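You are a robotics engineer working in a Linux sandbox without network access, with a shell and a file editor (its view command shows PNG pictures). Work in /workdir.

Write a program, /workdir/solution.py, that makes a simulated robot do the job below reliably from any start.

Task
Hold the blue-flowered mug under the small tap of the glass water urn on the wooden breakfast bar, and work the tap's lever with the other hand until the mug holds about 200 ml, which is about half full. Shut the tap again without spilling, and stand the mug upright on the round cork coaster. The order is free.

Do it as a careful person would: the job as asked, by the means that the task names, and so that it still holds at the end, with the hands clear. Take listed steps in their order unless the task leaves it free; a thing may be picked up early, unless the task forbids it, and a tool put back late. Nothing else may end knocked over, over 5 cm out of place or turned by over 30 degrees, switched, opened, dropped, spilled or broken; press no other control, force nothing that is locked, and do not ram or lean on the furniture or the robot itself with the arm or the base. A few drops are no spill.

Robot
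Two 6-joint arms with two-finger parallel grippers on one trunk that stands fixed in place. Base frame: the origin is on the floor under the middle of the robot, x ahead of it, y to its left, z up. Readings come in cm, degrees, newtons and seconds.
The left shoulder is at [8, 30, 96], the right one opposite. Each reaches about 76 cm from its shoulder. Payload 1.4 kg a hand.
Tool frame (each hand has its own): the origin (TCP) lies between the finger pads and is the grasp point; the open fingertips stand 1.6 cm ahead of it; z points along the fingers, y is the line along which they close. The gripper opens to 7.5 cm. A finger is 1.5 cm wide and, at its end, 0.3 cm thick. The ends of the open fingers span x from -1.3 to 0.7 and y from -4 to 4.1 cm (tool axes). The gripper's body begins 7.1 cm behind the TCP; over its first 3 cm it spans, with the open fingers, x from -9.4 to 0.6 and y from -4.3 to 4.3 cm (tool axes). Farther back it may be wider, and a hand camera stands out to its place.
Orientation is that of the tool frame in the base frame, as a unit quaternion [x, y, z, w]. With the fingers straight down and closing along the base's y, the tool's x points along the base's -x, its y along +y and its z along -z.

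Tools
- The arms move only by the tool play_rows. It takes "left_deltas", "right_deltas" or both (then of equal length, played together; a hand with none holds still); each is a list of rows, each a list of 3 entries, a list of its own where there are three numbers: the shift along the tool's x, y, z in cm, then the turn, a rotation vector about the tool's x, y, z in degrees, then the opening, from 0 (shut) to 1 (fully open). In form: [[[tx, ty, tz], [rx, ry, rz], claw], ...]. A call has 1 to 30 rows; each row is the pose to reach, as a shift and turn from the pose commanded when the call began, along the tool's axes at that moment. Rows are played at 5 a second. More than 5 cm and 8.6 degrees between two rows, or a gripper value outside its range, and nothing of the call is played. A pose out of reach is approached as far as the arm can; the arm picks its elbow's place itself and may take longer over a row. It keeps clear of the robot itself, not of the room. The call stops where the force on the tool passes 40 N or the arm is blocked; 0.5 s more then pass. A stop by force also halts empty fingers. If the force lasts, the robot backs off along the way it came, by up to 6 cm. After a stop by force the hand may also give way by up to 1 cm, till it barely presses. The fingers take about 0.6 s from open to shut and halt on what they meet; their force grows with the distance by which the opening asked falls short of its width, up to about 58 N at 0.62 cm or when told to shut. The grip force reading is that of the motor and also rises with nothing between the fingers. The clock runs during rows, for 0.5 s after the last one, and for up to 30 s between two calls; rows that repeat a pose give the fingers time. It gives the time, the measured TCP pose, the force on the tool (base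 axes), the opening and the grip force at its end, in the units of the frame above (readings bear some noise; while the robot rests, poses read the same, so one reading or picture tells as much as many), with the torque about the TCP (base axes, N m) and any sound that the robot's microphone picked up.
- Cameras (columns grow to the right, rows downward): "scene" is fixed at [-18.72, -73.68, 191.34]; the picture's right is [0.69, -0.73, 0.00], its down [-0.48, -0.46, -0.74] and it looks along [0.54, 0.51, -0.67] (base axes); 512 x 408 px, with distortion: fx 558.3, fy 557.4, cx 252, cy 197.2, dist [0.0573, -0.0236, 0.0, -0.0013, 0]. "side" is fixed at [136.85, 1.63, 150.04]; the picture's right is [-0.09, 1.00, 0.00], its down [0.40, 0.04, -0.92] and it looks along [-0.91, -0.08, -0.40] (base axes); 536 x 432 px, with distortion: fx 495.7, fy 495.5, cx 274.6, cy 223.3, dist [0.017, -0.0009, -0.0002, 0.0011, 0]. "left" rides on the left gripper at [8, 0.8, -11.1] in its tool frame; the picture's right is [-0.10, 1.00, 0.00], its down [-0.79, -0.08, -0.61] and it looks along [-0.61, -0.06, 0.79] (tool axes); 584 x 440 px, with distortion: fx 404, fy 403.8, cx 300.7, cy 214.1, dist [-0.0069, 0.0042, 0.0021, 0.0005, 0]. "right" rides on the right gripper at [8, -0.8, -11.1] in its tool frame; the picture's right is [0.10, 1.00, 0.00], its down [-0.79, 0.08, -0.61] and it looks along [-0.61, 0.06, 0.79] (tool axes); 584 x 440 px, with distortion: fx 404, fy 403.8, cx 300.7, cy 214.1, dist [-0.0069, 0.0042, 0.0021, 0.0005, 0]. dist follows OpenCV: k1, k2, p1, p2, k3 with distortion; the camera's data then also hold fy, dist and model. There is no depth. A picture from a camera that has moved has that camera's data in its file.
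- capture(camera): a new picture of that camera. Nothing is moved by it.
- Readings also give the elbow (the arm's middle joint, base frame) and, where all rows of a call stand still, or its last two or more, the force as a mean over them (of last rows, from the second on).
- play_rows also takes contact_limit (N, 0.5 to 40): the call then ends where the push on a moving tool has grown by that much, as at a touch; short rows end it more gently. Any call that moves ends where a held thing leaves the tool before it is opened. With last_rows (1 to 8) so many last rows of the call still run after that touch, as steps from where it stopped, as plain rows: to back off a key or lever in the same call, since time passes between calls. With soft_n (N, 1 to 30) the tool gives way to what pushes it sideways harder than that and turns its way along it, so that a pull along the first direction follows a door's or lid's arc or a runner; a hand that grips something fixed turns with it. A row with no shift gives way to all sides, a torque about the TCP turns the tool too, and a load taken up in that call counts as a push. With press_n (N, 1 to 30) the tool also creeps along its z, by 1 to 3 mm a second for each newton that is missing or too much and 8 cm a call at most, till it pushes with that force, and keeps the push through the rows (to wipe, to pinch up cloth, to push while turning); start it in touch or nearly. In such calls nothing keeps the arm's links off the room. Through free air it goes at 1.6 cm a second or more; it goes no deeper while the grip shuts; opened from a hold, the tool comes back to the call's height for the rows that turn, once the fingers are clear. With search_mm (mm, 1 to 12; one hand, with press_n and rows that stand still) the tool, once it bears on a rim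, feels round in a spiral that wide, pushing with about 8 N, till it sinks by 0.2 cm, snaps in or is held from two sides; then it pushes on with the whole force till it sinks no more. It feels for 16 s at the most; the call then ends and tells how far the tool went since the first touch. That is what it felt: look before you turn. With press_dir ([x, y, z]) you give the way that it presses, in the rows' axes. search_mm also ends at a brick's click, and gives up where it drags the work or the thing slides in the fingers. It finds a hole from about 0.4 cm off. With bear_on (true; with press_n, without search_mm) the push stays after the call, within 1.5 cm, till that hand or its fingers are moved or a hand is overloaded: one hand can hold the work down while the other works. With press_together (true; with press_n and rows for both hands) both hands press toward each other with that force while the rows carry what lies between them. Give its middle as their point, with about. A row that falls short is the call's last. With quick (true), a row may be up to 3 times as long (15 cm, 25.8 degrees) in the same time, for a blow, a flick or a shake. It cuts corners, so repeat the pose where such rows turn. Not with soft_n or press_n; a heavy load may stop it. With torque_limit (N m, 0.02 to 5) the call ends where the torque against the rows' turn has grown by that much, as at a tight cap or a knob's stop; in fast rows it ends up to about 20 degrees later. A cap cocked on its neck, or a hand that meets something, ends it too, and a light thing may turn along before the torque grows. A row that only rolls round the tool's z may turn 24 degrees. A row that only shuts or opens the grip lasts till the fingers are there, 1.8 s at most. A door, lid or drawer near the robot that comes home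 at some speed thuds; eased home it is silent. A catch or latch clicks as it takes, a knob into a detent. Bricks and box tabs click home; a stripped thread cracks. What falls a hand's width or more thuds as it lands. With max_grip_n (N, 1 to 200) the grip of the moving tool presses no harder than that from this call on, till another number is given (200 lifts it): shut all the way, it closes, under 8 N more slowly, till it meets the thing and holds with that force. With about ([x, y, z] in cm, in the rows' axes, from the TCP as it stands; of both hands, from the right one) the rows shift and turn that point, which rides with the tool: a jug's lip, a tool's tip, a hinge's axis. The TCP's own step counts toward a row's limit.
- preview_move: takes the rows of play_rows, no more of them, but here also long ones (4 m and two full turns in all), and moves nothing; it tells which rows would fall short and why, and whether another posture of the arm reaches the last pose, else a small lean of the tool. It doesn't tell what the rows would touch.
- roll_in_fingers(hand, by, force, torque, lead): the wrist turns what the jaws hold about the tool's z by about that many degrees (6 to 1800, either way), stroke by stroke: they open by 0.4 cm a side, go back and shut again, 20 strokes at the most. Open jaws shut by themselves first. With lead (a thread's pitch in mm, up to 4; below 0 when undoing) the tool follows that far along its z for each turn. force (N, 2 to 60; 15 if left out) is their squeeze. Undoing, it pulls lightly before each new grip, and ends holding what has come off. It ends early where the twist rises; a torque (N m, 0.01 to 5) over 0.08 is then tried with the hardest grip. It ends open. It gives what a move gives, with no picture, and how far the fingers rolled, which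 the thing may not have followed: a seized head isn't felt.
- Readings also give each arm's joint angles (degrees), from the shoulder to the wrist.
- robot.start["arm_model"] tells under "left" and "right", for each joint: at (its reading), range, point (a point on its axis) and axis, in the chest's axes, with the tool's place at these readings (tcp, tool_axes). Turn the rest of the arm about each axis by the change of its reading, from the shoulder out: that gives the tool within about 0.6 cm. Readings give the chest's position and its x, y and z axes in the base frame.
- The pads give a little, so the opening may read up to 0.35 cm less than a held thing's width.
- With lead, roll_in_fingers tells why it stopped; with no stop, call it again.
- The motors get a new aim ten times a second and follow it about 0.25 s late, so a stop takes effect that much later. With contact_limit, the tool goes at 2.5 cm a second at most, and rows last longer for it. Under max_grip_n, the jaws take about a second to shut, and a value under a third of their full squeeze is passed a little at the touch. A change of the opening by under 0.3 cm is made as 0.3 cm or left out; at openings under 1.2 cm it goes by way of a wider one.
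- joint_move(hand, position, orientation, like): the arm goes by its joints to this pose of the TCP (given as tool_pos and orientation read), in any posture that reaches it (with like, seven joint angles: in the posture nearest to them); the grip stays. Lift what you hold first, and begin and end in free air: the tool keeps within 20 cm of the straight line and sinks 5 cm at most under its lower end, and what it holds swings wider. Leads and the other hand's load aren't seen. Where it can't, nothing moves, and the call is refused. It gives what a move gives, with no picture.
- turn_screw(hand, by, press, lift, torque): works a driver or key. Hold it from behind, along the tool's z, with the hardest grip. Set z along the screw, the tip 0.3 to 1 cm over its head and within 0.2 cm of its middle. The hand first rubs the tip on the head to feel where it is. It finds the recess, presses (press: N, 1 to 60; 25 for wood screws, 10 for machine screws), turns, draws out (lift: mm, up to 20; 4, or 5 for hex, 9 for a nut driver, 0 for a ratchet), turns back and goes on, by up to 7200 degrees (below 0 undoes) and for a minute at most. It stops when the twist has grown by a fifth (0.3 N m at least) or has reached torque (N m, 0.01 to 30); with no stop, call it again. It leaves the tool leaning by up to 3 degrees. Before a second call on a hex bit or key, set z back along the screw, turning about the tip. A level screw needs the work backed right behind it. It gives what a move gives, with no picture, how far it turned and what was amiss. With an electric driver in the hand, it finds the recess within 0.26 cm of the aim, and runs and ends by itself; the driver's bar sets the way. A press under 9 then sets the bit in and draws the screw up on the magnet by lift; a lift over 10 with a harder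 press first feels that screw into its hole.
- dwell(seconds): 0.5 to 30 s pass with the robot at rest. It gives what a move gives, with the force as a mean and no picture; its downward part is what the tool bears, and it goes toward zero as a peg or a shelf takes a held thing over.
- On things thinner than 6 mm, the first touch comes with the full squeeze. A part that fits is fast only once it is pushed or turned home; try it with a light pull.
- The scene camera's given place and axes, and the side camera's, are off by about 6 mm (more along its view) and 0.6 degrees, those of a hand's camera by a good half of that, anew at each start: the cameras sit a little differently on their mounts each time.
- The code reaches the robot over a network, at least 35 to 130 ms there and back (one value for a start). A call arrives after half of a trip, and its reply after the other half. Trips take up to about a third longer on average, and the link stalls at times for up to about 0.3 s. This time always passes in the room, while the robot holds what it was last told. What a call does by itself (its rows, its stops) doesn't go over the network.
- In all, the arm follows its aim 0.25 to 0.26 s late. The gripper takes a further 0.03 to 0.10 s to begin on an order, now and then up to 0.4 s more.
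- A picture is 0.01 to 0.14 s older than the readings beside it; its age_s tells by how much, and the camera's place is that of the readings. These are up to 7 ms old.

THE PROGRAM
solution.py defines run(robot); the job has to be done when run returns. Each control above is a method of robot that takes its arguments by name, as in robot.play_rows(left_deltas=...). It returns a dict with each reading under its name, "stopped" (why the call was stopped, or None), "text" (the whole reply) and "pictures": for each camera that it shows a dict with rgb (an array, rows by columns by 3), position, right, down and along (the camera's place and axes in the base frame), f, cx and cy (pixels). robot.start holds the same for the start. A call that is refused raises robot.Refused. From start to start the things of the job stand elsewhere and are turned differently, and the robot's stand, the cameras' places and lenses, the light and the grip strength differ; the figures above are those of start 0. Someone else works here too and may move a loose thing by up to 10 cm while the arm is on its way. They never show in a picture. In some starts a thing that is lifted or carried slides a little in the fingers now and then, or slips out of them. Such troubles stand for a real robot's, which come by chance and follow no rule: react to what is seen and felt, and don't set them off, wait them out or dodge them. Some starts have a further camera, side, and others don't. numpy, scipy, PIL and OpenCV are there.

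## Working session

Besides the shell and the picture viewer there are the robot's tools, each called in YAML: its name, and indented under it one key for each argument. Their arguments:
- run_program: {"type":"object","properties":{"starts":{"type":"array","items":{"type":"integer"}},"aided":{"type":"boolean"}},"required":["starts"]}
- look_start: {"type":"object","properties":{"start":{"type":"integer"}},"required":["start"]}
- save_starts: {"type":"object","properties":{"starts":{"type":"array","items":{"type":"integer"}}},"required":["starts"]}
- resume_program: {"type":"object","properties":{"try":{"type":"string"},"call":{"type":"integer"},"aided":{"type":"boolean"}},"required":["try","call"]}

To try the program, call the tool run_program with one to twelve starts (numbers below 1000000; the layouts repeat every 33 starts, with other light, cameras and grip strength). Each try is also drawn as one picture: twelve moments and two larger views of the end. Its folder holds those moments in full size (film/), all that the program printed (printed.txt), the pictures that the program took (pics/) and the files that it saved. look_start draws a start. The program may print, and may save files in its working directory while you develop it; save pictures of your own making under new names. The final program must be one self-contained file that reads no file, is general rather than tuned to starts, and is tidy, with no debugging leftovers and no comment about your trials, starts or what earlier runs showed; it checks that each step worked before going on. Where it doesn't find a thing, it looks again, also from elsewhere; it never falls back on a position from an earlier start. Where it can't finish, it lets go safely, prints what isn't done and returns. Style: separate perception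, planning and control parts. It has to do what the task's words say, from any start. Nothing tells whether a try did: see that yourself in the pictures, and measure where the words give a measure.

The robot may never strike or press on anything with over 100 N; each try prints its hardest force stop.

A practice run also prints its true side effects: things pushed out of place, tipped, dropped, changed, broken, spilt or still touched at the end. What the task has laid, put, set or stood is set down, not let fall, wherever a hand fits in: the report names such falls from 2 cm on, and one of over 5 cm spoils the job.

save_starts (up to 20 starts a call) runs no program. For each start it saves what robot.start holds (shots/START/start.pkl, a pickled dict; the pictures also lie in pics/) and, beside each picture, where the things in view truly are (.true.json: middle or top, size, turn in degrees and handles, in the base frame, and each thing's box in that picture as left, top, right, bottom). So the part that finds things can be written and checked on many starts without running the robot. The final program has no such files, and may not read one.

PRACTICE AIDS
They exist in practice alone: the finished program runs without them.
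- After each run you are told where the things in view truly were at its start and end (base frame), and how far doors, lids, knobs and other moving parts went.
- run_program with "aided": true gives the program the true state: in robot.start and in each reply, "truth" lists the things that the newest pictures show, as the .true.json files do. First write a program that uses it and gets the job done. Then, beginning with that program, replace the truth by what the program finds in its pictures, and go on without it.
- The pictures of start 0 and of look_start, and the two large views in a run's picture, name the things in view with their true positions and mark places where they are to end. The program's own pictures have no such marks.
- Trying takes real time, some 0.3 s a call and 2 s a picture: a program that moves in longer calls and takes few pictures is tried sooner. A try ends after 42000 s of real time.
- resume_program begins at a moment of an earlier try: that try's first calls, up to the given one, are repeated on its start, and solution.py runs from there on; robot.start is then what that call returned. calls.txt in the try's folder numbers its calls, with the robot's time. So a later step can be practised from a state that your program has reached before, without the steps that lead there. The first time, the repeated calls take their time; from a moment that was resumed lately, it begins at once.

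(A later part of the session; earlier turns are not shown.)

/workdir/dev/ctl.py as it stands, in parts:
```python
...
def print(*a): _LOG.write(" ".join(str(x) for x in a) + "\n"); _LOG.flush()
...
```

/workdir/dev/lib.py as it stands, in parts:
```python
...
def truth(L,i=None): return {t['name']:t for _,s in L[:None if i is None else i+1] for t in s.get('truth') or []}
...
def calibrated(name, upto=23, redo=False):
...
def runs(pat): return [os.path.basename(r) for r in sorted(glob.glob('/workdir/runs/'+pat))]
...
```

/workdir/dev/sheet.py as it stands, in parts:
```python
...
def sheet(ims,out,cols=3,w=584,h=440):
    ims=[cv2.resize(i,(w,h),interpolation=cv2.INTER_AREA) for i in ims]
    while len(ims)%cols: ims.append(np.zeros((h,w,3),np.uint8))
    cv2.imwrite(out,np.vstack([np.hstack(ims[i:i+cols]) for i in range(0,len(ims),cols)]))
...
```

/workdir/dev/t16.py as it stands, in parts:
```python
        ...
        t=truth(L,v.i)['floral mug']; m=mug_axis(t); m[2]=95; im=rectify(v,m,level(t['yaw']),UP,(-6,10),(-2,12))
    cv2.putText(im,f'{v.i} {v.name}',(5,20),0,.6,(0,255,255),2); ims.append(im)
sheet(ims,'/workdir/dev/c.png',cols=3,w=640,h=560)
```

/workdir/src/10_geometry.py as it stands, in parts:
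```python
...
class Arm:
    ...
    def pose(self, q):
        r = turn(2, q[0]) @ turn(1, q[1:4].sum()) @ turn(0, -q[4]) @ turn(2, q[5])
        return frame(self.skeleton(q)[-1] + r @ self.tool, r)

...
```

```bash
cd /workdir; cat src/60_control.py dev/rec.py dev/lib.py dev/mk.sh dev/mkres.py
```

```text
# =====================================================================
# Control
# =====================================================================

class Hand:
    """One hand. Poses are true poses; the command leads them by what the soft joints give."""

    def __init__(self, body, side):
        self.body, self.side, self.arm = body, side, body.rig.arms[side]
        self.aim = read_pose(body.reading, side)
        self.claw = 1.0
        self.weight, self.centre = 0.0, np.zeros(3)
        self.trim = np.zeros(6)

    @property
    def pose(self):
        return self.arm.true(read_pose(self.body.reading, self.side))

    @property
    def joints(self):
        return self.arm.joints(self.pose)

    @property
    def gap(self):
        return self.body.reading[f"{self.side}_finger_gap"]

    def command(self, pose, weight=None):
        sag = self.arm.sag(pose, self.weight if weight is None else weight, self.centre)
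        return self.arm.offset_by(pose, sag + self.trim - self.arm.offsets)

    def look(self):
        return self.body.look(self.side)

    def follow(self, poses, weight=None, **options):
        """Plays a pose a row; the weight borne changes evenly to the one given."""
        weights = np.linspace(self.weight, self.weight if weight is None else weight, len(poses) + 1)[1:]
        self.weight = weights[-1]
        return self.body.play({self.side: [self.command(p, w) for p, w in zip(poses, weights)]}, **options)

    def straight(self, *goals, cm=1.5, degrees=4.0, **options):
        path = [self.pose]
        for goal in goals:
            path += between(path[-1], goal, cm, degrees)
        return self.follow(path[1:], **options)

    def settle(self, goal, within=0.2, tries=4):
        """Takes up what joint friction leaves of a move."""
        for _ in range(tries):
            far, angle = apart(self.pose, goal)
            if far < within and angle < 1.2:
                break
            self.trim += np.clip(self.arm.joints(goal) - self.joints, -1, 1)
            self.follow([goal] * 2)

    def fingers(self, gap, **options):
        self.claw = float(np.clip(gap / 7.5, 0.0, 1.0))
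        self.body.play({self.side: [self.aim] * 3}, **options)
        return self.gap


class Body:
    """The link to the robot: plays rows for the hands and takes pictures."""

    def __init__(self, robot, rig):
        self.robot, self.rig, self.reading = robot, rig, robot.start
        self.hands = {side: Hand(self, side) for side in SIDES}

    def look(self, name):
        picture = self.robot.capture(camera=name)["pictures"][name]
        return self.rig.view(name, picture, self.hands[name].gap if name in SIDES else None)

    def play(self, commands, **options):
        """Plays one commanded pose a row for each hand named; returns why the robot stopped, if it did."""
        rows = {}
        for side, poses in commands.items():
            rows[side] = [self.hands[side].aim]
            for pose in poses:
                rows[side] += between(rows[side][-1], pose, 4.8, 8.2)
        count = max(map(len, rows.values()))
        for first in range(1, count, 30):
            deltas = {}
            for side, poses in rows.items():
                hand = self.hands[side]
                aims = [poses[min(k, len(poses) - 1)] for k in range(first, min(first + 30, count))]
                steps = [inverse(hand.aim) @ aim for aim in aims]
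                deltas[f"{side}_deltas"] = [[s[:3, 3].tolist(), rotvec(s[:3, :3]).tolist(), hand.claw] for s in steps]
                hand.aim = aims[-1]
            self.reading = self.robot.play_rows(**deltas, **options)
            why = self.reading["stopped"] or next((key for key in self.reading if "out of reach" in key), None)
            if why:
                for side in commands:
                    self.hands[side].aim = self.hands[side].command(self.hands[side].pose)
                return why
        return None


import pickle, time
np.set_printoptions(precision=2, suppress=True, linewidth=160)
_OUT = open("out.txt", "w")
def note(*a):
    _OUT.write(" ".join(str(x) for x in a) + "\n"); _OUT.flush()
class Rec:
    def __init__(self, robot):
        self._r = robot; self.start = robot.start; self.Refused = robot.Refused; self.log = [("start", robot.start)]
        self.truth = {t["name"]: t for t in robot.start.get("truth") or []}
    def __getattr__(self, name):
        def call(**kw):
            s = getattr(self._r, name)(**kw)
            s = dict(s); s["_kw"] = kw
            self.log.append(("cap:" if name == "capture" else name, s))
            self.truth.update({t["name"]: t for t in s.get("truth") or []})
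            if s.get("stopped"): note("STOP", len(self.log) - 1, s["stopped"])
            return s
        return call
    def save(self):
        pickle.dump(self.log, open("log.pkl", "wb"))
def show(h, tag=""):
    s = h.body.reading; side = h.side; P = h.pose
    note(f"#{len(h.body.robot.log)-1} [{s['clock']:.1f}] {tag} {side} p={P[:3,3]} hd={bearing(P[:3,2]):.1f} dq={h.arm.joints(h.aim)-h.arm.joints(read_pose(s,side))} F={s[side+'_contact_force']} T={s[side+'_ft_torque']} gap={s[side+'_finger_gap']} g={s[side+'_grasp_force']}", [k for k in s if ' hand ' in k])
def jpath(arm, q0, q1, cm=3.0, deg=6.0):
    n = 1
    while True:
        P = [arm.pose(q0 + (q1 - q0) * s) for s in np.arange(n + 1) / n]
        w = max(max(a / cm, b / deg) for a, b in (apart(x, y) for x, y in zip(P, P[1:])))
        if w <= 1: return P[1:]
        n = max(n + 1, int(n * w))
SURVEY = [((36, 38, 120), 20, 50, 95, 1), ((34, 18, 122), 0, 55, 105, 0), ((34, 28, 134), -5, 70, 110, 0), ((36, 24, 116), -10, 42, 45, 1),
          ((36, 26, 118), -35, 55, 0, 1), ((34, 26, 117), 0, 42, -75, 0), ((34, 34, 118), -15, 50, 75, 0)]
def survey(b, calibrate=True):
    rig = b.rig; SG = {"left": 1, "right": -1}; H = b.hands
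    views = [rig.view(n, p) for n, p in b.robot.start["pictures"].items() if n not in SIDES]
    paths = {}
    for s in SIDES:
        T = H[s].pose; a = frame((28, T[1, 3], 90), T[:3, :3]); d = frame((28, T[1, 3], 104), hand_axes(0, 20)); c = frame((30, 34 * SG[s], 116), hand_axes(0, 50, 30 * SG[s]))
        paths[s] = between(T, a, 3, 6) + between(a, d, 3, 6) + between(d, c, 3, 6)
    b.play(paths)
    for (x, y, z), hd, pi, ro, claw in SURVEY:
        for s in SIDES: H[s].claw = 1.0 if claw else 0.0
        b.play({s: jpath(rig.arms[s], H[s].joints, rig.arms[s].joints(frame((x, y * SG[s], z), hand_axes(hd * SG[s], pi, ro * SG[s])))) for s in SIDES})
        views += [b.look(s) for s in SIDES]
    if calibrate:
        note(rig.calibrate(views, matched_sights(views)), [rig.arms[s].offsets for s in SIDES], rig.mounts)
        pickle.dump(dict(off={s: rig.arms[s].offsets for s in SIDES}, mounts=rig.mounts), open("rig.pkl", "wb"))
    return views
def look_pose(rig, side, target, dist, azim, elev, tilt=8):
    c = np.array(target) + dist * (level(azim) * np.cos(np.radians(elev)) + UP * np.sin(np.radians(elev)))
    al = unit(np.array(target) - c); r = unit(np.cross(al, UP)); out = []
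    for sp in range(0, 360, 10):
        T = frame(c, np.c_[r, np.cross(al, r), al] @ turn(2, sp) @ turn(0, -tilt)) @ inverse(rig.seats[side])
        out.append((rig.arms[side].slack(rig.arms[side].joints(T)), T))
    return max(out, key=lambda o: o[0])
def jgo(h, T, **kw):
    h.trim[:] = 0; return h.follow(jpath(h.arm, h.joints, h.arm.joints(T), **kw))
def back(P, cm=8): return P @ frame((0, 0, -cm))
def about(c, a): return frame(c, turn(2, a)) @ frame(-np.array(c))
def mug_axis(t): return np.array(t['centre']) - 2.0 * level(t['yaw'])
def truth_urn(T):
    if 'water filter urn tap' in T:
        t=T['water filter urn tap']; p=np.array(t['pivot']); d=bearing(np.array(t['handles'][0])-p)-t['now']; d=round(d/45)*45
    else:
        t=T['water filter urn']; d=t['yaw']-90; p=np.array(t['centre'])+10*level(d)
    return frame((p[0],p[1],95),turn(2,float(d)))
import glob,sys,pickle,json,time
sys.path.insert(0,'/workdir/dev')
for f in sorted(glob.glob('/workdir/src/*.py')): exec(compile(open(f).read(),f,'exec'))
from sheet import load,sheet
np.set_printoptions(precision=2,suppress=True,linewidth=170)
def tool_of(s,side): return frame(s[side+'_tool_pos'],Rotation.from_quat(s[side+'_orientation']).as_matrix())
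def last(L,i): return next(s for _,s in L[i::-1] if 'clock' in s and 'left_tool_pos' in s)
def truth(L,i=None): return {t['name']:t for _,s in L[:None if i is None else i+1] for t in s.get('truth') or []}
def views_of(L,idx,rig):
    V=[]
    for i in idx:
        s=L[i][1]
        for c,p in s['pictures'].items():
            if i==0 and c in SIDES: continue
            v=rig.view(c,p,last(L,i).get(c+'_finger_gap')); v.i=i; V.append(v)
    return V
def circ(c, r, z, n=90):
    a = np.linspace(0, 2 * np.pi, n); return np.c_[c[0] + r * np.cos(a), c[1] + r * np.sin(a), np.full(n, z)]
def draw(im, v, X, col, k=1, off=(0, 0), dots=0):
    uv = (v.project(X) - off + .5) * k - .5
    if dots:
        for u in uv.reshape(-1,2): cv2.circle(im, tuple(np.round(u * 16).astype(int)), int(16*dots), col, -1, cv2.LINE_AA, 4)
    else: cv2.polylines(im, [np.round(uv * 16).astype(np.int32)], False, col, 1, cv2.LINE_AA, 4)
def mug_axis(t): return np.array(t['centre']) - 2.0 * level(t['yaw'])
import os
def calibrated(name, upto=23, redo=False):
    L=load(name); rig=Rig(L[0][1]); f=f'/workdir/dev/cache/{name}.pkl'; os.makedirs('/workdir/dev/cache',exist_ok=True)
    idx=[i for i in range(min(upto,len(L))) if L[i][1]['pictures']]
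    if redo or not os.path.exists(f):
        V=views_of(L,idx,rig); pairs=pickle.load(open(f,'rb'))[2] if os.path.exists(f) else matched_sights(V); rig.n=rig.calibrate(V,pairs)
        pickle.dump(({s:rig.arms[s].offsets for s in SIDES},rig.mounts,pairs),open(f,'wb'))
    off,rig.mounts,rig.pairs=pickle.load(open(f,'rb'))
    for s in SIDES: rig.arms[s].offsets=off[s]
    return L,rig,views_of(L,idx,rig)
def runs(pat): return [os.path.basename(r) for r in sorted(glob.glob('/workdir/runs/'+pat))]
def truth_urn(T):
    if 'water filter urn tap' in T:
        t=T['water filter urn tap']; p=np.array(t['pivot']); d=bearing(np.array(t['handles'][0])-p)-t['now']; d=round(d/45)*45
    elif 'water filter urn' in T:
        t=T['water filter urn']; d=t['yaw']-90; p=np.array(t['centre'])+10*level(d)
    else: return None
    return frame((p[0],p[1],95),turn(2,float(d)))
#!/bin/bash
cd /workdir; cat src/*.py dev/rec.py "$@" > solution.py; python3 -m py_compile solution.py
# usage: mkres.py <run> : writes dev/res.py, which restores that run's calibration for a resumed experiment
exec(open('/workdir/dev/lib.py').read())
import base64
name=sys.argv[1]; f=f'/workdir/runs/{name}/rig.pkl'
L,rig,V=calibrated(name) if not os.path.exists(f) else (load(name),None,None)
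st=pickle.load(open(f,'rb')) if rig is None else dict(off={s:rig.arms[s].offsets for s in SIDES},mounts=rig.mounts)
s0={k:v for k,v in L[0][1].items() if k!='truth'}; s0['pictures']={n:{**p,'rgb':np.zeros((8,8,3),np.uint8)} for n,p in s0['pictures'].items()}
blob=base64.b64encode(pickle.dumps((s0,st,truth(L)))).decode()
open('/workdir/dev/res.py','w').write(f'''
def resumed(robot):
    import base64
    s0, st, tr = pickle.loads(base64.b64decode("{blob}"))
    rig = Rig(s0); rig.mounts = st["mounts"]
    for s in SIDES: rig.arms[s].offsets = st["off"][s]
    robot = Rec(robot); robot.truth = {{**tr, **robot.truth}}
    if "clock" not in robot.start: robot.start = robot.dwell(seconds=0.5)
    b = Body(robot, rig)
    for s in SIDES: b.hands[s].claw = 0.0 if b.reading[s + "_grasp_force"] > 10 else min(1.0, b.hands[s].gap / 7.5)
    return robot, b
''')
```

View /workdir/start0/pics/000_scene.png

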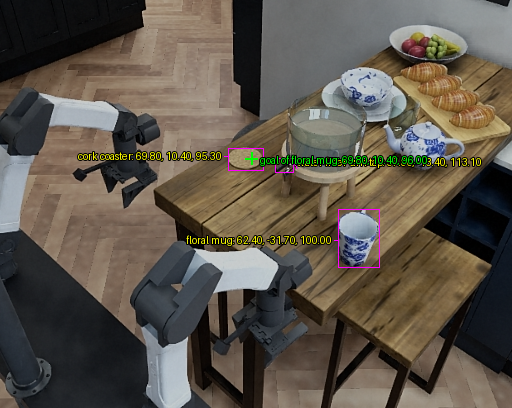

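```bash
cd /workdir; cat dev/t17.py dev/t13.py dev/sheet.py dev/sh.py; cat dev/e5a.py dev/e8a.py dev/e10.py; python3 dev/t13.py 2>&1 | head -60
```

```text
exec(open('/workdir/dev/lib.py').read())
ims=[]
xs,ys=np.arange(105,25,-.33),np.arange(55,-58,-.33)
for name in runs('00[56]_*'):
    L,rig,V=calibrated(name); T=truth(L); U=truth_urn(T)
    P=np.stack([*np.meshgrid(xs,ys,indexing='ij'),np.full((len(xs),len(ys)),94.7)],-1); st=[]
    for v in V:
        uv=v.project(P); ok=v.shows(uv); c=cv2.remap(v.rgb[:,:,::-1],uv[...,0].astype('f'),uv[...,1].astype('f'),cv2.INTER_LINEAR).astype('f'); c[~ok]=np.nan; st.append(c)
    import warnings; warnings.simplefilter('ignore')
    im=np.nan_to_num(np.nanmedian(st,0)).astype(np.uint8)
    px=lambda p:(int((55-p[1])/.33),int((105-p[0])/.33))
    cv2.circle(im,px(mug_axis(T['floral mug'])),10,(0,0,255),1)
    if U is not None:
        cv2.circle(im,px(carry(U,(-12.45,0,0))),32,(255,0,255),1); cv2.circle(im,px(carry(U,(3,0,0))),10,(0,255,0),1)
    cv2.putText(im,f"{int(name.split('start')[1])%33}",(5,20),0,.6,(0,255,255),2); ims.append(im)
sheet(ims,'/workdir/dev/c.png',cols=5,w=len(ys),h=len(xs))
exec(open('/workdir/dev/lib.py').read())
LAY={}
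for s in range(33):
    T={}
    for f in glob.glob(f'/workdir/shots/{s}/pics/*.true.json'):
        T.update({t['name']:t for t in json.load(open(f))['things']})
    for r in runs('00[3-9]_start*'):
        if int(r.split('start')[1])%33==s and urn_missing(T) if False else (int(r.split('start')[1])%33==s and truth_urn(T) is None): T={**truth(load(r)),**T}
    U=truth_urn(T); t=T.get('floral mug'); c=T.get('cork coaster')
    m=mug_axis(t) if t else None
    LAY[s]=(m,t['yaw'] if t else None,U,np.array(c['centre']) if c else None)
    SL,SR=np.array([8,30]),np.array([8,-30]); d=lambda p,S: np.linalg.norm(p[:2]-S)
    if U is None or m is None or c is None: print(s,'missing',U is None,m is None,c is None); continue
    f=carry(U,(3.2,0,0)); c=np.array(c['centre'])
    print(f"{s:2d} mug {m[0]:5.1f},{m[1]:5.1f} yaw {t['yaw']:5.0f} rel {wrap(t['yaw']-bearing(SR-m[:2])):5.0f} L{d(m,SL):3.0f} R{d(m,SR):3.0f} | fill {f[0]:5.1f},{f[1]:5.1f} dir {bearing(U[:3,0]):4.0f} L{d(f,SL):3.0f} R{d(f,SR):3.0f} | coaster {c[0]:5.1f},{c[1]:5.1f} L{d(c,SL):3.0f} R{d(c,SR):3.0f} | mug in urn frame {carry(inverse(U),m)[:2]} coaster {carry(inverse(U),c)[:2]}")
pickle.dump(LAY,open('/workdir/dev/layouts.pkl','wb'))
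L=load('005_start33'); rig=Rig(L[0][1]); print(rig.arms['left'].limits, rig.arms['left'].tool, rig.arms['left'].base, rig.arms['left'].jut)
import sys,pickle,cv2,numpy as np,glob
def load(run):
    return pickle.load(open(glob.glob(f'/workdir/runs/{run}*/log.pkl')[0],'rb'))
def sheet(ims,out,cols=3,w=584,h=440):
    ims=[cv2.resize(i,(w,h),interpolation=cv2.INTER_AREA) for i in ims]
    while len(ims)%cols: ims.append(np.zeros((h,w,3),np.uint8))
    cv2.imwrite(out,np.vstack([np.hstack(ims[i:i+cols]) for i in range(0,len(ims),cols)]))
if __name__=='__main__':
    L=load(sys.argv[1]); want=[int(a) for a in sys.argv[2:]]; ims=[]
    for i,(tag,s) in enumerate(L):
        if tag.startswith('cap') and (not want or i in want):
            for c,p in s['pictures'].items():
                im=p['rgb'][:,:,::-1].copy(); cv2.putText(im,f'{i} {c} {tag[4:]}',(5,20),0,.6,(0,255,255),2); ims.append(im)
    sheet(ims,'/workdir/dev/c.png',cols=3 if len(ims)>4 else 2)
import sys,subprocess,glob
sys.path.insert(0,'/workdir/dev')
from sheet import load
r=sys.argv[1]; cams=sys.argv[2].split(','); L=load(r)
idx=[i for i,(t,s) in enumerate(L) if t.startswith('cap') and list(s['pictures'])[0] in cams]
if len(sys.argv)>3: idx=eval('idx['+sys.argv[3]+']')
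subprocess.run(['python3','/workdir/dev/sheet.py',r]+[str(i) for i in idx])
def mugT(h, tag, cam='scene'):
    h.look(cam); t = h.robot.truth['floral mug']; note(tag, 'mug', mug_axis(t), t['yaw'], 'tilt', t['tilt'], t['foot_top_z'], {k: v for k, v in t.items() if k not in ('name','centre','size','yaw','tilt','foot_top_z','box')}); m = mug_axis(t); m[2] = 95 + DZ; return m, t['yaw']
DZ = -0.4
def back(P, cm=8): return P @ frame((0, 0, -cm))
def pinch(m, hd, pitch, sg):
    out = level(hd + 90 * sg); lean = Rotation.from_rotvec(level(hd) * -5 * sg, degrees=True).as_matrix()
    return frame(m + 3.75 * out + 9.0 * UP + 0.6 * level(hd), lean @ hand_axes(hd, pitch))
def handle(m, yaw, pitch): return frame(m + 6.3 * level(yaw) + 6.8 * UP, hand_axes(yaw + 180, pitch))
def first_part(robot, h):
    rig = h.rig
    survey(h)
    U = truth_urn(robot.truth); m, yaw = mugT(h, 'start')
    h.claw = {'left': 1.0, 'right': 4.2 / 7.5}
    hd = bearing(m - (8, -30, 0)) + 15; sg = -1 if abs(wrap(yaw - (hd - 90))) > 70 else 1
    G = pinch(m, hd, 50, sg); note('slack', rig.arms['right'].slack(rig.arms['right'].joints(G)))
    jgo(h, 'right', shifted(back(G, 4), 5 * UP)); h.look('right'); h.robot.dwell(seconds=2); m, yaw = mugT(h, 'before'); G = pinch(m, hd, 50, sg)
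    h.straight('right', [shifted(back(G, 1), 3.5 * UP)]); h.settle('right', shifted(back(G, 1), 3.5 * UP)); h.look('right')
    h.straight('right', [G], cm=0.6); h.settle('right', G); show(h, 'right', 'at rim'); h.look('right'); mugT(h, 'at rim')
    h.fingers('right', 0); show(h, 'right', 'shut'); h.look('right'); mugT(h, 'shut')
    h.straight('right', [shifted(G, 2.0 * UP)], cm=0.5); show(h, 'right', 'lifted'); h.look('right'); mugT(h, 'lifted')
    S = carry(U, (10, 0, DZ)); rot = float(np.clip(wrap(bearing((8, 30, 0) - S) - 15 - yaw), -10, 50))
    M = frame(S, turn(2, rot)) @ frame(-m); G2 = M @ G; note('slack', rig.arms['right'].slack(rig.arms['right'].joints(G2)))
    mid = carry(U, (10, 12, DZ))
    h.straight('right', [shifted(frame(mid, turn(2, rot / 2)) @ frame(-m) @ G, 2 * UP), shifted(G2, 2 * UP)], cm=1.0); show(h, 'right', 'carried'); h.look('right'); mugT(h, 'carried')
    for k in range(6):
        h.straight('right', [shifted(G2, (1.5 - 0.5 * k) * UP)], cm=0.25); show(h, 'right', f'down {k}'); mugT(h, 'down')
    h.fingers('right', 4.2); mugT(h, 'open')
    h.straight('right', [shifted(back(h.pose('right'), 1), 4.5 * UP)], cm=0.7); h.straight('right', [shifted(back(h.pose('right'), 8), (0, -6, 0))]); h.look('right')
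    m, yaw = mugT(h, 'staged')
    H = handle(m, yaw, 55); note('slack', rig.arms['left'].slack(rig.arms['left'].joints(H)))
    h.claw['left'] = 4 / 7.5
    jgo(h, 'left', back(H, 8)); h.look('left'); h.straight('left', [back(H, 4)]); h.settle('left', back(H, 4)); h.look('left')
    h.straight('left', [H], cm=0.6); h.settle('left', H); show(h, 'left', 'at handle'); h.look('left'); mugT(h, 'at handle')
    h.fingers('left', 0); show(h, 'left', 'shut'); h.look('left'); h.look('right'); mugT(h, 'shut')
    h.straight('left', [shifted(H, 2.0 * UP)], cm=0.4); show(h, 'left', 'lifted'); h.look('left'); h.look('right'); mugT(h, 'lifted')
    h.robot.dwell(seconds=5); mugT(h, 'waited')
    return U, m, yaw, H
DZ = -0.4
def tapT(b, cam):
    v = b.look(cam); T = b.robot.truth; t = T['floral mug']
    note('   #', len(b.robot.log) - 1, 'lever', T['water filter urn tap']['now'], 'mug', mug_axis(t), 'yaw', t['yaw'], 'tilt', t['tilt'], {k: v for k, v in t.items() if k not in ('name','centre','size','yaw','tilt','foot_top_z','box')}, [n for n in T if n not in ('floral mug','cork coaster','water filter urn tap','water filter urn')])
def weigh(Lh, H):
    out = []
    for dz in (-1, 1, -1, 1):
        Lh.follow([shifted(H, dz * z * UP) for z in (0.5, 1.2, 1.2, 0.6, 0.0)])
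        s = Lh.body.reading; dq = Lh.arm.joints(Lh.aim) - Lh.arm.joints(read_pose(s, 'left')); out.append(np.r_[dq[1:4] / Lh.arm.sag(Lh.pose, 1.0, Lh.centre)[1:4], -s['left_contact_force'][2], Lh.pose[2, 3]])
    out = np.array(out); note('weigh', out.mean(0), 'updown', out[0::2].mean(0) - out[1::2].mean(0), 'rep', out[:2].mean(0) - out[2:].mean(0)); return out.mean(0)
def run(robot):
    robot, b = resumed(robot); rig = b.rig; Lh, R = b.hands['left'], b.hands['right']
    try:
        U = truth_urn(robot.truth); top = carry(U, (3, 0, 10)); piv = U[:3, 3]
        Lh.weight, Lh.centre = 2.7, np.array([-3.0, 0, 5.5]); Lh.aim = Lh.arm.offset_by(read_pose(b.reading, 'left'), np.array([0.2, -1.89, -0.99, -3.37, -0.58, 0.09]))
        H0 = shifted(Lh.pose, (-0.5, 0, -0.1)); c = carry(U, (3.5, 0, 0)); H = about(c, -17) @ H0; note('left slack', Lh.arm.slack(Lh.arm.joints(Lh.command(H)) + Lh.arm.offsets))
        Lh.follow([about(c, -a) @ H0 for a in np.linspace(0, 17, 8)]); show(Lh, 'turned')
        s, P = look_pose(rig, 'right', top, 25, -125, 50, tilt=12); s2, P2 = look_pose(rig, 'right', top, 24, -110, 60, tilt=12); note(s, s2, P2[:3, 3])
        R.claw = 3 / 7.5
        R.straight(shifted(R.pose, (-3, -3, 6)))
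        F = frame(carry(U, (3.3, 0, 18.6 + DZ)), hand_axes(0, 80))
        H = shifted(H, -0.5 * UP); Lh.weight = 2.3; weigh(Lh, H)
        s2, P2 = look_pose(rig, 'right', top, 22, -125, 35, tilt=12); note(s2, P2[:3, 3])
        for ang, secs in ((40, 6), (40, 4), (20, 6), (60, 3), (40, 4), (40, 4)):
            jgo(R, shifted(back(F, 6), (0, -4, 1)), cm=4, deg=8); R.straight(back(F, 4.5), F, cm=1.0); R.settle(F, 0.3, 2); R.fingers(0); show(R, 'shut')
            R.trim[:] = 0; n = int(np.ceil(ang / 7.6))
            R.follow([about(piv, x) @ F for x in np.linspace(0, ang, n + 1)[1:]]); show(R, 'open')
            Lh.follow([H] * int(secs * 5), weight=Lh.weight + 0.003 * ang * (secs + 1)); show(R, 'held')
            R.follow([about(piv, x) @ F for x in np.linspace(ang, -2.5, n + 2)[1:]]); show(R, 'closed')
            R.fingers(3); R.straight(back(F, 4.5), shifted(back(F, 6), (0, -4, 1)), cm=1.5); show(Lh, 'left')
            jgo(R, back(P, 4), cm=4, deg=8); R.straight(P); tapT(b, 'right')
            if secs == 4: R.straight(back(P2, 3)); tapT(b, 'right')
            R.straight(back(P, 5))
            if ang in (20, 60): weigh(Lh, H); weigh(Lh, H)
    finally:
        robot.save()
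 0 mug  60.5,-32.4 yaw    22 rel  -155 L 82 R 53 | fill  56.3,-13.4 dir  180 L 65 R 51 | coaster  69.8, 10.4 L 65 R 74 | mug in urn frame [-1.05 19.05] coaster [-10.3 -23.8]
 1 mug  50.7,-21.0 yaw    46 rel  -146 L 67 R 44 | fill  59.1,  1.0 dir  180 L 59 R 60 | coaster  51.1, 13.4 L 46 R 61 | mug in urn frame [11.59 22.04] coaster [ 11.2 -12.4]
 2 mug  60.5,-30.6 yaw   133 rel   -46 L 80 R 52 | fill  52.2, -9.0 dir  180 L 59 R 49 | coaster  60.2,  8.3 L 57 R 65 | mug in urn frame [-5.06 21.56] coaster [ -4.8 -17.3]
 3 mug  60.3,-24.6 yaw   156 rel   -30 L 76 R 53 | fill  61.3,  1.1 dir  180 L 61 R 62 | coaster  64.4, 19.6 L 57 R 75 | mug in urn frame [ 4.17 25.71] coaster [  0.1 -18.5]
 4 mug  62.7,-14.4 yaw  -141 rel    23 L 70 R 57 | fill  56.3, 11.8 dir  180 L 52 R 64 | coaster  48.9, 24.3 L 41 R 68 | mug in urn frame [-3.15 26.24] coaster [ 10.6 -12.5]
 5 mug  60.0,-19.2 yaw    97 rel   -95 L 72 R 53 | fill  47.4,  1.0 dir  180 L 49 R 50 | coaster  55.4, 21.9 L 48 R 70 | mug in urn frame [-9.44 20.19] coaster [ -4.8 -20.9]
 6 mug  66.6,-26.5 yaw  -167 rel    10 L 81 R 59 | fill  61.3, -9.9 dir  180 L 67 R 57 | coaster  74.9, 15.4 L 68 R 81 | mug in urn frame [-2.15 16.55] coaster [-10.4 -25.3]
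 7 mug  67.0,-23.1 yaw   159 rel   -28 L 79 R 59 | fill  65.6, -4.0 dir  180 L 67 R 63 | coaster  67.0, 14.7 L 61 R 74 | mug in urn frame [ 1.83 19.12] coaster [  1.8 -18.7]
 8 mug  55.0,-31.6 yaw   -33 rel   149 L 78 R 47 | fill  59.2, -6.2 dir  135 L 63 R 56 | coaster  75.3, 12.9 L 69 R 80 | mug in urn frame [-11.76  20.92] coaster [  5.37 -24.89]
 9 mug  58.1,-21.4 yaw   -47 rel   123 L 72 R 51 | fill  60.3, -4.0 dir  180 L 62 R 58 | coaster  63.1, 14.1 L 57 R 71 | mug in urn frame [ 5.36 17.44] coaster [  0.4 -18.1]
10 mug  69.1, -2.0 yaw    22 rel   177 L 69 R 67 | fill  56.3, 16.5 dir  180 L 50 R 67 | coaster  68.5, 35.4 L 61 R 89 | mug in urn frame [-9.65 18.55] coaster [ -9.  -18.9]
11 mug  59.6,-22.3 yaw   -70 rel   102 L 73 R 52 | fill  64.8, -4.0 dir  180 L 66 R 62 | coaster  74.1, 18.5 L 67 R 82 | mug in urn frame [ 8.38 18.32] coaster [ -6.1 -22.5]
12 mug  64.6,-40.5 yaw   -30 rel   161 L 90 R 58 | fill  53.0,-19.0 dir  180 L 67 R 46 | coaster  63.7, -1.5 L 64 R 63 | mug in urn frame [-8.37 21.5 ] coaster [ -7.5 -17.5]
13 mug  63.6,-17.8 yaw   147 rel   -45 L 73 R 57 | fill  61.3,  1.5 dir  180 L 60 R 62 | coaster  54.6, 11.2 L 50 R 62 | mug in urn frame [ 0.92 19.29] coaster [ 9.9 -9.7]
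14 mug  62.4,-20.6 yaw  -178 rel    -8 L 74 R 55 | fill  47.4,  1.0 dir  180 L 49 R 50 | coaster  53.8, 23.6 L 46 R 71 | mug in urn frame [-11.8   21.63] coaster [ -3.2 -22.6]
15 missing True False False
16 mug  49.9,-15.1 yaw    -4 rel   156 L 62 R 44 | fill  46.5,  1.0 dir  180 L 48 R 49 | coaster  54.0, 19.7 L 47 R 68 | mug in urn frame [-0.2  16.06] coaster [ -4.3 -18.7]
17 mug  49.2,-23.3 yaw     8 rel   179 L 67 R 42 | fill  56.3, -3.3 dir  180 L 59 R 55 | coaster  49.5, 13.9 L 45 R 60 | mug in urn frame [10.28 19.98] coaster [ 10.  -17.2]
18 mug  51.0,-27.1 yaw    -2 rel   174 L 72 R 43 | fill  57.2,  0.7 dir  135 L 57 R 58 | coaster  70.9, 17.1 L 64 R 79 | mug in urn frame [-12.04  24.06] coaster [  5.16 -21.28]
19 mug  36.9,-18.2 yaw   -38 rel   120 L 56 R 31 | fill  51.3, -7.2 dir  135 L 57 R 49 | coaster  68.7, 12.0 L 63 R 74 | mug in urn frame [ 5.56 17.92] coaster [  4.42 -25.88]
20 mug  60.7,-22.0 yaw  -149 rel    22 L 74 R 53 | fill  50.1, -4.0 dir  180 L 54 R 49 | coaster  52.6, 14.6 L 47 R 63 | mug in urn frame [-7.41 17.97] coaster [  0.7 -18.6]
21 missing True False False
22 mug  61.8,-14.7 yaw   167 rel   -29 L 70 R 56 | fill  53.0,  6.0 dir  180 L 51 R 58 | coaster  53.3, 23.7 L 46 R 70 | mug in urn frame [-5.65 20.75] coaster [  2.9 -17.7]
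23 mug  65.2,-27.2 yaw   -77 rel   100 L 81 R 57 | fill  50.8, -9.0 dir  180 L 58 R 48 | coaster  54.4, 11.7 L 50 R 62 | mug in urn frame [-11.15  18.15] coaster [ -0.4 -20.7]
24 mug  63.9,-21.9 yaw   166 rel   -22 L 76 R 57 | fill  59.3,  1.0 dir  180 L 59 R 60 | coaster  71.8, 22.4 L 64 R 83 | mug in urn frame [-1.44 22.88] coaster [ -9.3 -21.4]
25 mug  56.4,-18.2 yaw   -26 rel   140 L 68 R 50 | fill  46.4,  1.0 dir  180 L 48 R 49 | coaster  53.2, 18.9 L 47 R 67 | mug in urn frame [-6.8  19.22] coaster [ -3.6 -17.9]
26 mug  53.7,-29.3 yaw    10 rel  -171 L 75 R 46 | fill  56.3, -1.9 dir  180 L 58 R 56 | coaster  64.4, 14.9 L 58 R 72 | mug in urn frame [ 5.77 27.45] coaster [ -4.9 -16.8]
27 mug  52.2,-32.9 yaw   118 rel   -58 L 77 R 44 | fill  55.5, -4.6 dir  135 L 59 R 54 | coaster  71.3,  7.9 L 67 R 74 | mug in urn frame [-14.43  22.29] coaster [  0.92 -20.01]
28 mug  65.4,-20.4 yaw   174 rel   -15 L 76 R 58 | fill  50.0, -4.0 dir  180 L 54 R 49 | coaster  57.4, 17.0 L 51 R 68 | mug in urn frame [-12.19  16.41] coaster [ -4.2 -21. ]
29 mug  62.7,-27.5 yaw  -107 rel    70 L 79 R 55 | fill  55.6, -9.0 dir  180 L 62 R 52 | coaster  70.8,  9.9 L 66 R 74 | mug in urn frame [-3.88 18.49] coaster [-12.  -18.9]
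30 mug  54.3,-28.9 yaw   180 rel    -1 L 75 R 46 | fill  56.3, -7.5 dir  180 L 61 R 53 | coaster  58.4, 12.7 L 53 R 66 | mug in urn frame [ 5.2 21.4] coaster [  1.1 -20.2]
31 mug  68.8,-30.3 yaw   -78 rel   102 L 86 R 61 | fill  56.3, -1.6 dir  180 L 58 R 56 | coaster  49.2, 12.8 L 45 R 59 | mug in urn frame [-9.28 28.74] coaster [ 10.3 -14.4]
32 missing True False False
[[-148.    148.  ]
 [ -88.    118.  ]
 [ -11.76  161.24]
 [ -74.25  101.75]
 [ -88.     88.  ]
 [-118.    118.  ]] [ 4.4   0.   16.63] [ 6.   29.99 96.  ] 2.000099997500125
```

```bash
cd /workdir; python3 - <<'E'
exec(open('/workdir/dev/lib.py').read())
L,rig,V=calibrated('005_start33')
ims=[]
for v in V:
    im=v.rgb[:,:,::-1].copy(); cv2.putText(im,f'{v.i} {v.name}',(5,25),0,.9,(0,255,255),2); ims.append(im)
sheet(ims,'/workdir/dev/c.png',cols=4,w=438,h=330)
print([(v.i,v.name) for v in V]); print(L[-1][1].keys()); print([s['clock'] for t,s in L if 'clock' in s])
E
```

```text
[(0, 'scene'), (0, 'side'), (3, 'left'), (4, 'right'), (6, 'left'), (7, 'right'), (9, 'left'), (10, 'right'), (12, 'left'), (13, 'right'), (15, 'left'), (16, 'right'), (18, 'left'), (19, 'right'), (21, 'left'), (22, 'right')]
dict_keys(['stopped', 'text', 'taken', 'truth', 'pictures', '_kw'])
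[0.0, 4.0, 6.7, 9.2, 11.3, 14.8, 17.1, 21.6, 28.2]
```

View /workdir/dev/c.png

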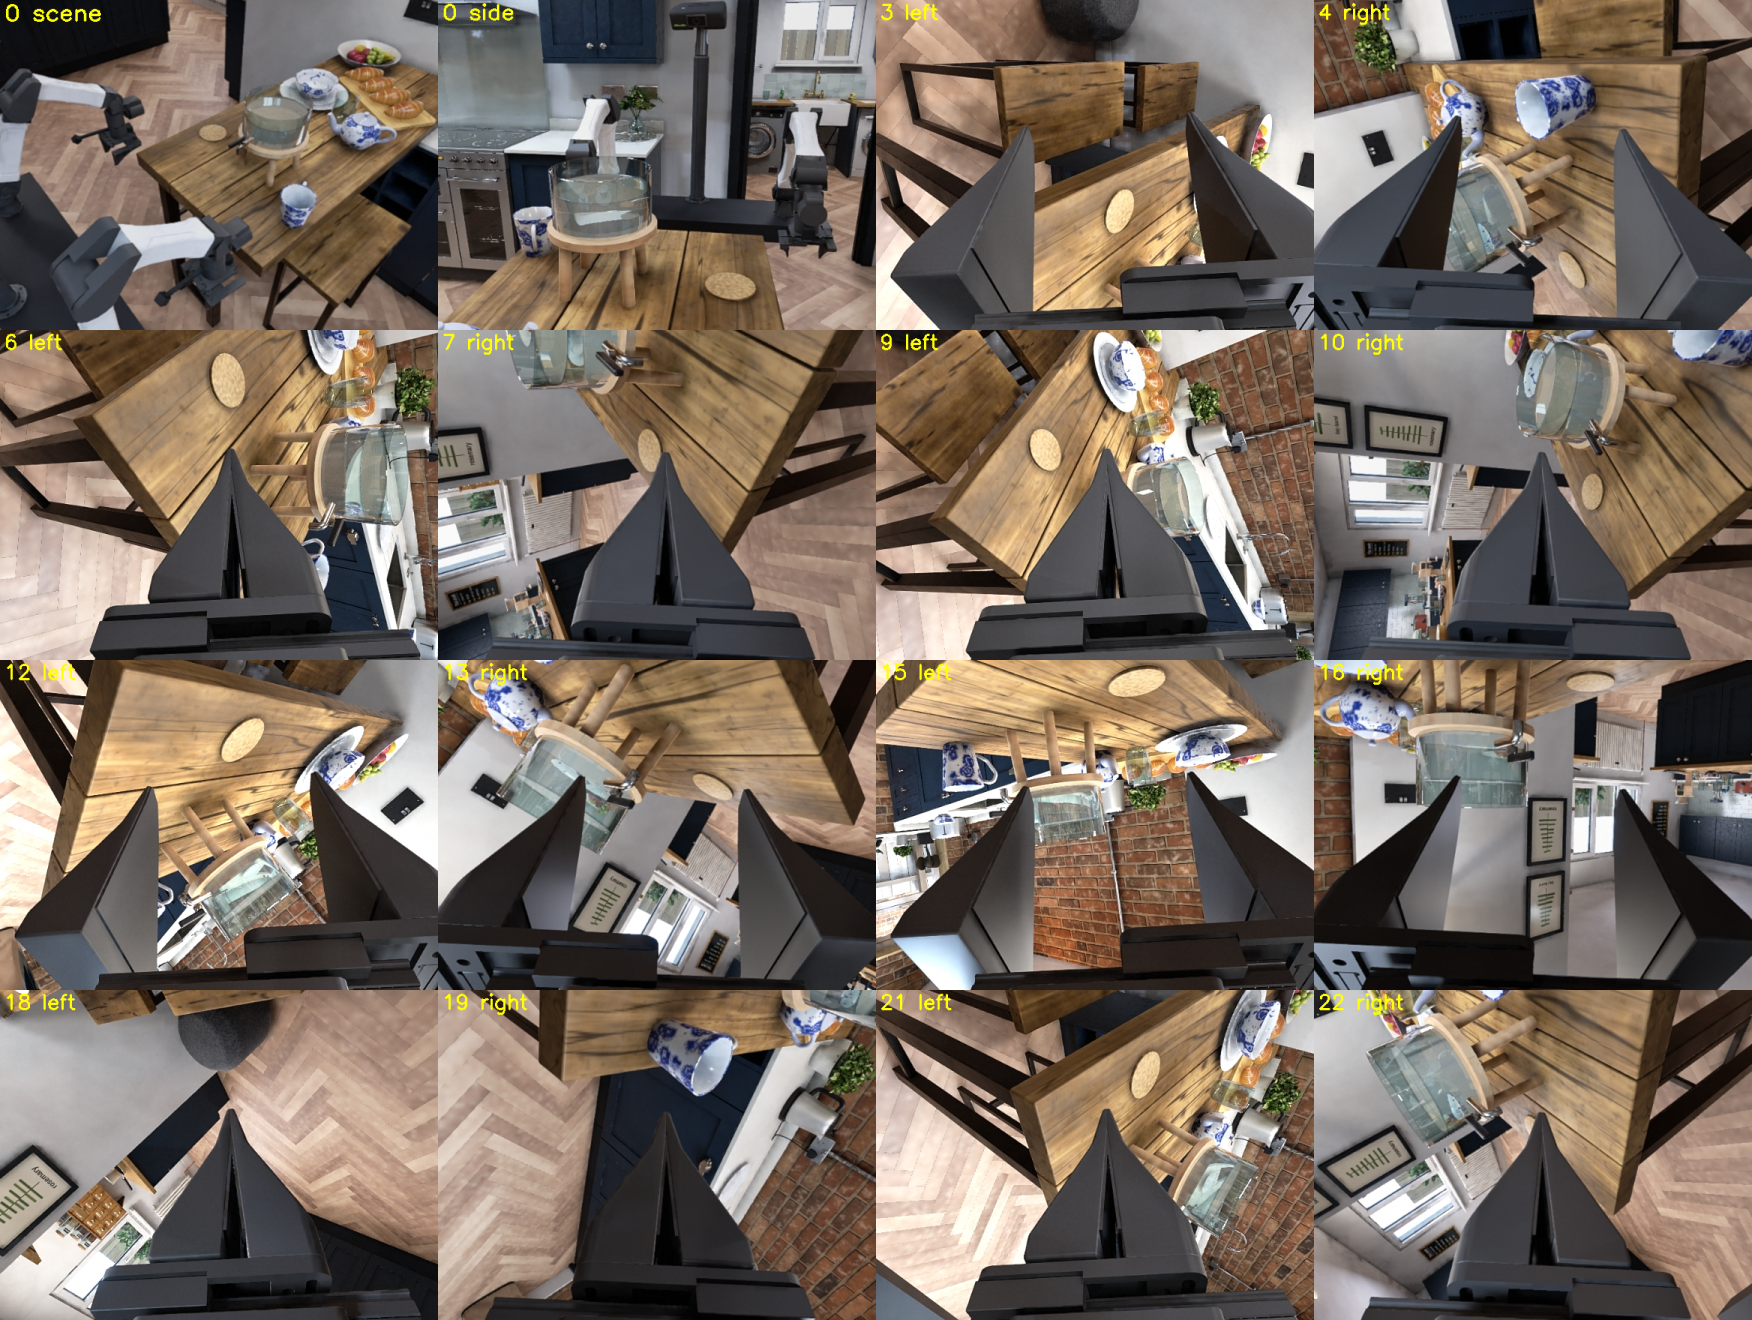

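```bash
cd /workdir; cat > dev/t18.py <<'E'
exec(open('/workdir/dev/lib.py').read())
def matched_spots(views,pairs):
    out=[]
    for a,b,first,second in pairs:
        ra,rb=first@views[a].pose[:3,:3].T, second@views[b].pose[:3,:3].T
        n=np.cross(ra,rb); line=views[b].eye-views[a].eye; n2=(n*n).sum(1)
        far=(np.cross(line,rb)*n).sum(1)/n2
        keep=(n2>0.15**2)&(np.abs(n@line)/np.sqrt(n2)<0.3)&(far>10)&(far<200)
        out.append((views[a].eye+far[:,None]*ra)[keep])
    return np.vstack(out)
for name in runs('00[56]_*'):
    L,rig,V=calibrated(name); P=matched_spots(V,rig.pairs); T=truth(L)
    near=P[(P[:,0]>30)&(P[:,0]<85)&(np.abs(P[:,1])<50)&(P[:,2]>60)&(P[:,2]<115)]
    z=near[:,2]; c=(np.abs(z[:,None]-z)<0.4).sum(1); z0=z[c.argmax()]; on=near[np.abs(z-z0)<0.7]
    A=np.c_[np.ones(len(on)),on[:,0]-60,on[:,1]]; s=least_squares(lambda x:A@x-on[:,2],[z0,0,0],loss='cauchy',f_scale=.15).x
    print(name,len(P),len(near),len(on),f'{np.median(on[:,2]):.2f}',s*[1,100,100],np.median(np.abs(A@s-on[:,2])).round(2))
E
python3 dev/t18.py
```

```text
005_start33 1196 843 680 94.63 [94.57  0.8  -0.51] 0.29
005_start34 1185 854 645 94.65 [94.75 -0.8   0.47] 0.25
005_start35 865 587 446 94.83 [94.81 -0.7  -0.11] 0.21
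005_start36 1014 672 474 94.76 [94.72 -0.06 -1.03] 0.26
005_start37 1114 858 562 94.41 [94.39 -0.55  0.03] 0.2
005_start38 1058 638 341 94.39 [94.42 -0.69  0.52] 0.15
005_start39 1134 956 727 94.45 [94.42  0.05  0.01] 0.25
005_start40 1381 1105 656 94.57 [94.58 -0.2   0.45] 0.22
005_start41 1162 1023 819 94.86 [94.91 -1.02 -0.27] 0.22
005_start42 1223 873 357 94.18 [94.17  0.4   0.17] 0.18
005_start43 1108 811 250 94.56 [94.51 -0.26  1.75] 0.24
005_start44 1022 843 471 94.53 [94.53  0.64  0.25] 0.25
006_start45 948 759 576 95.13 [95.16 -0.7   0.4 ] 0.18
006_start46 973 775 352 95.01 [95.03  0.4   0.13] 0.26
006_start47 924 522 350 94.43 [94.39 -0.62 -0.14] 0.22
006_start49 1197 808 606 94.65 [94.67 -0.47 -0.25] 0.22
006_start50 877 563 417 94.44 [94.44 -0.23  0.77] 0.24
006_start51 875 773 561 94.82 [94.78 -0.09  1.25] 0.28
006_start52 1062 851 688 94.63 [94.63 -0.07  0.59] 0.21
006_start56 907 600 358 95.03 [95.08 -0.43  0.9 ] 0.27
006_start60 587 495 342 94.67 [94.72  0.99  1.5 ] 0.21
006_start62 918 673 428 94.53 [94.54  1.56  0.12] 0.23
006_start63 718 475 366 94.93 [94.94 -0.59  0.15] 0.23
006_start64 1059 709 465 94.60 [94.64 -0.26  0.24] 0.2
```

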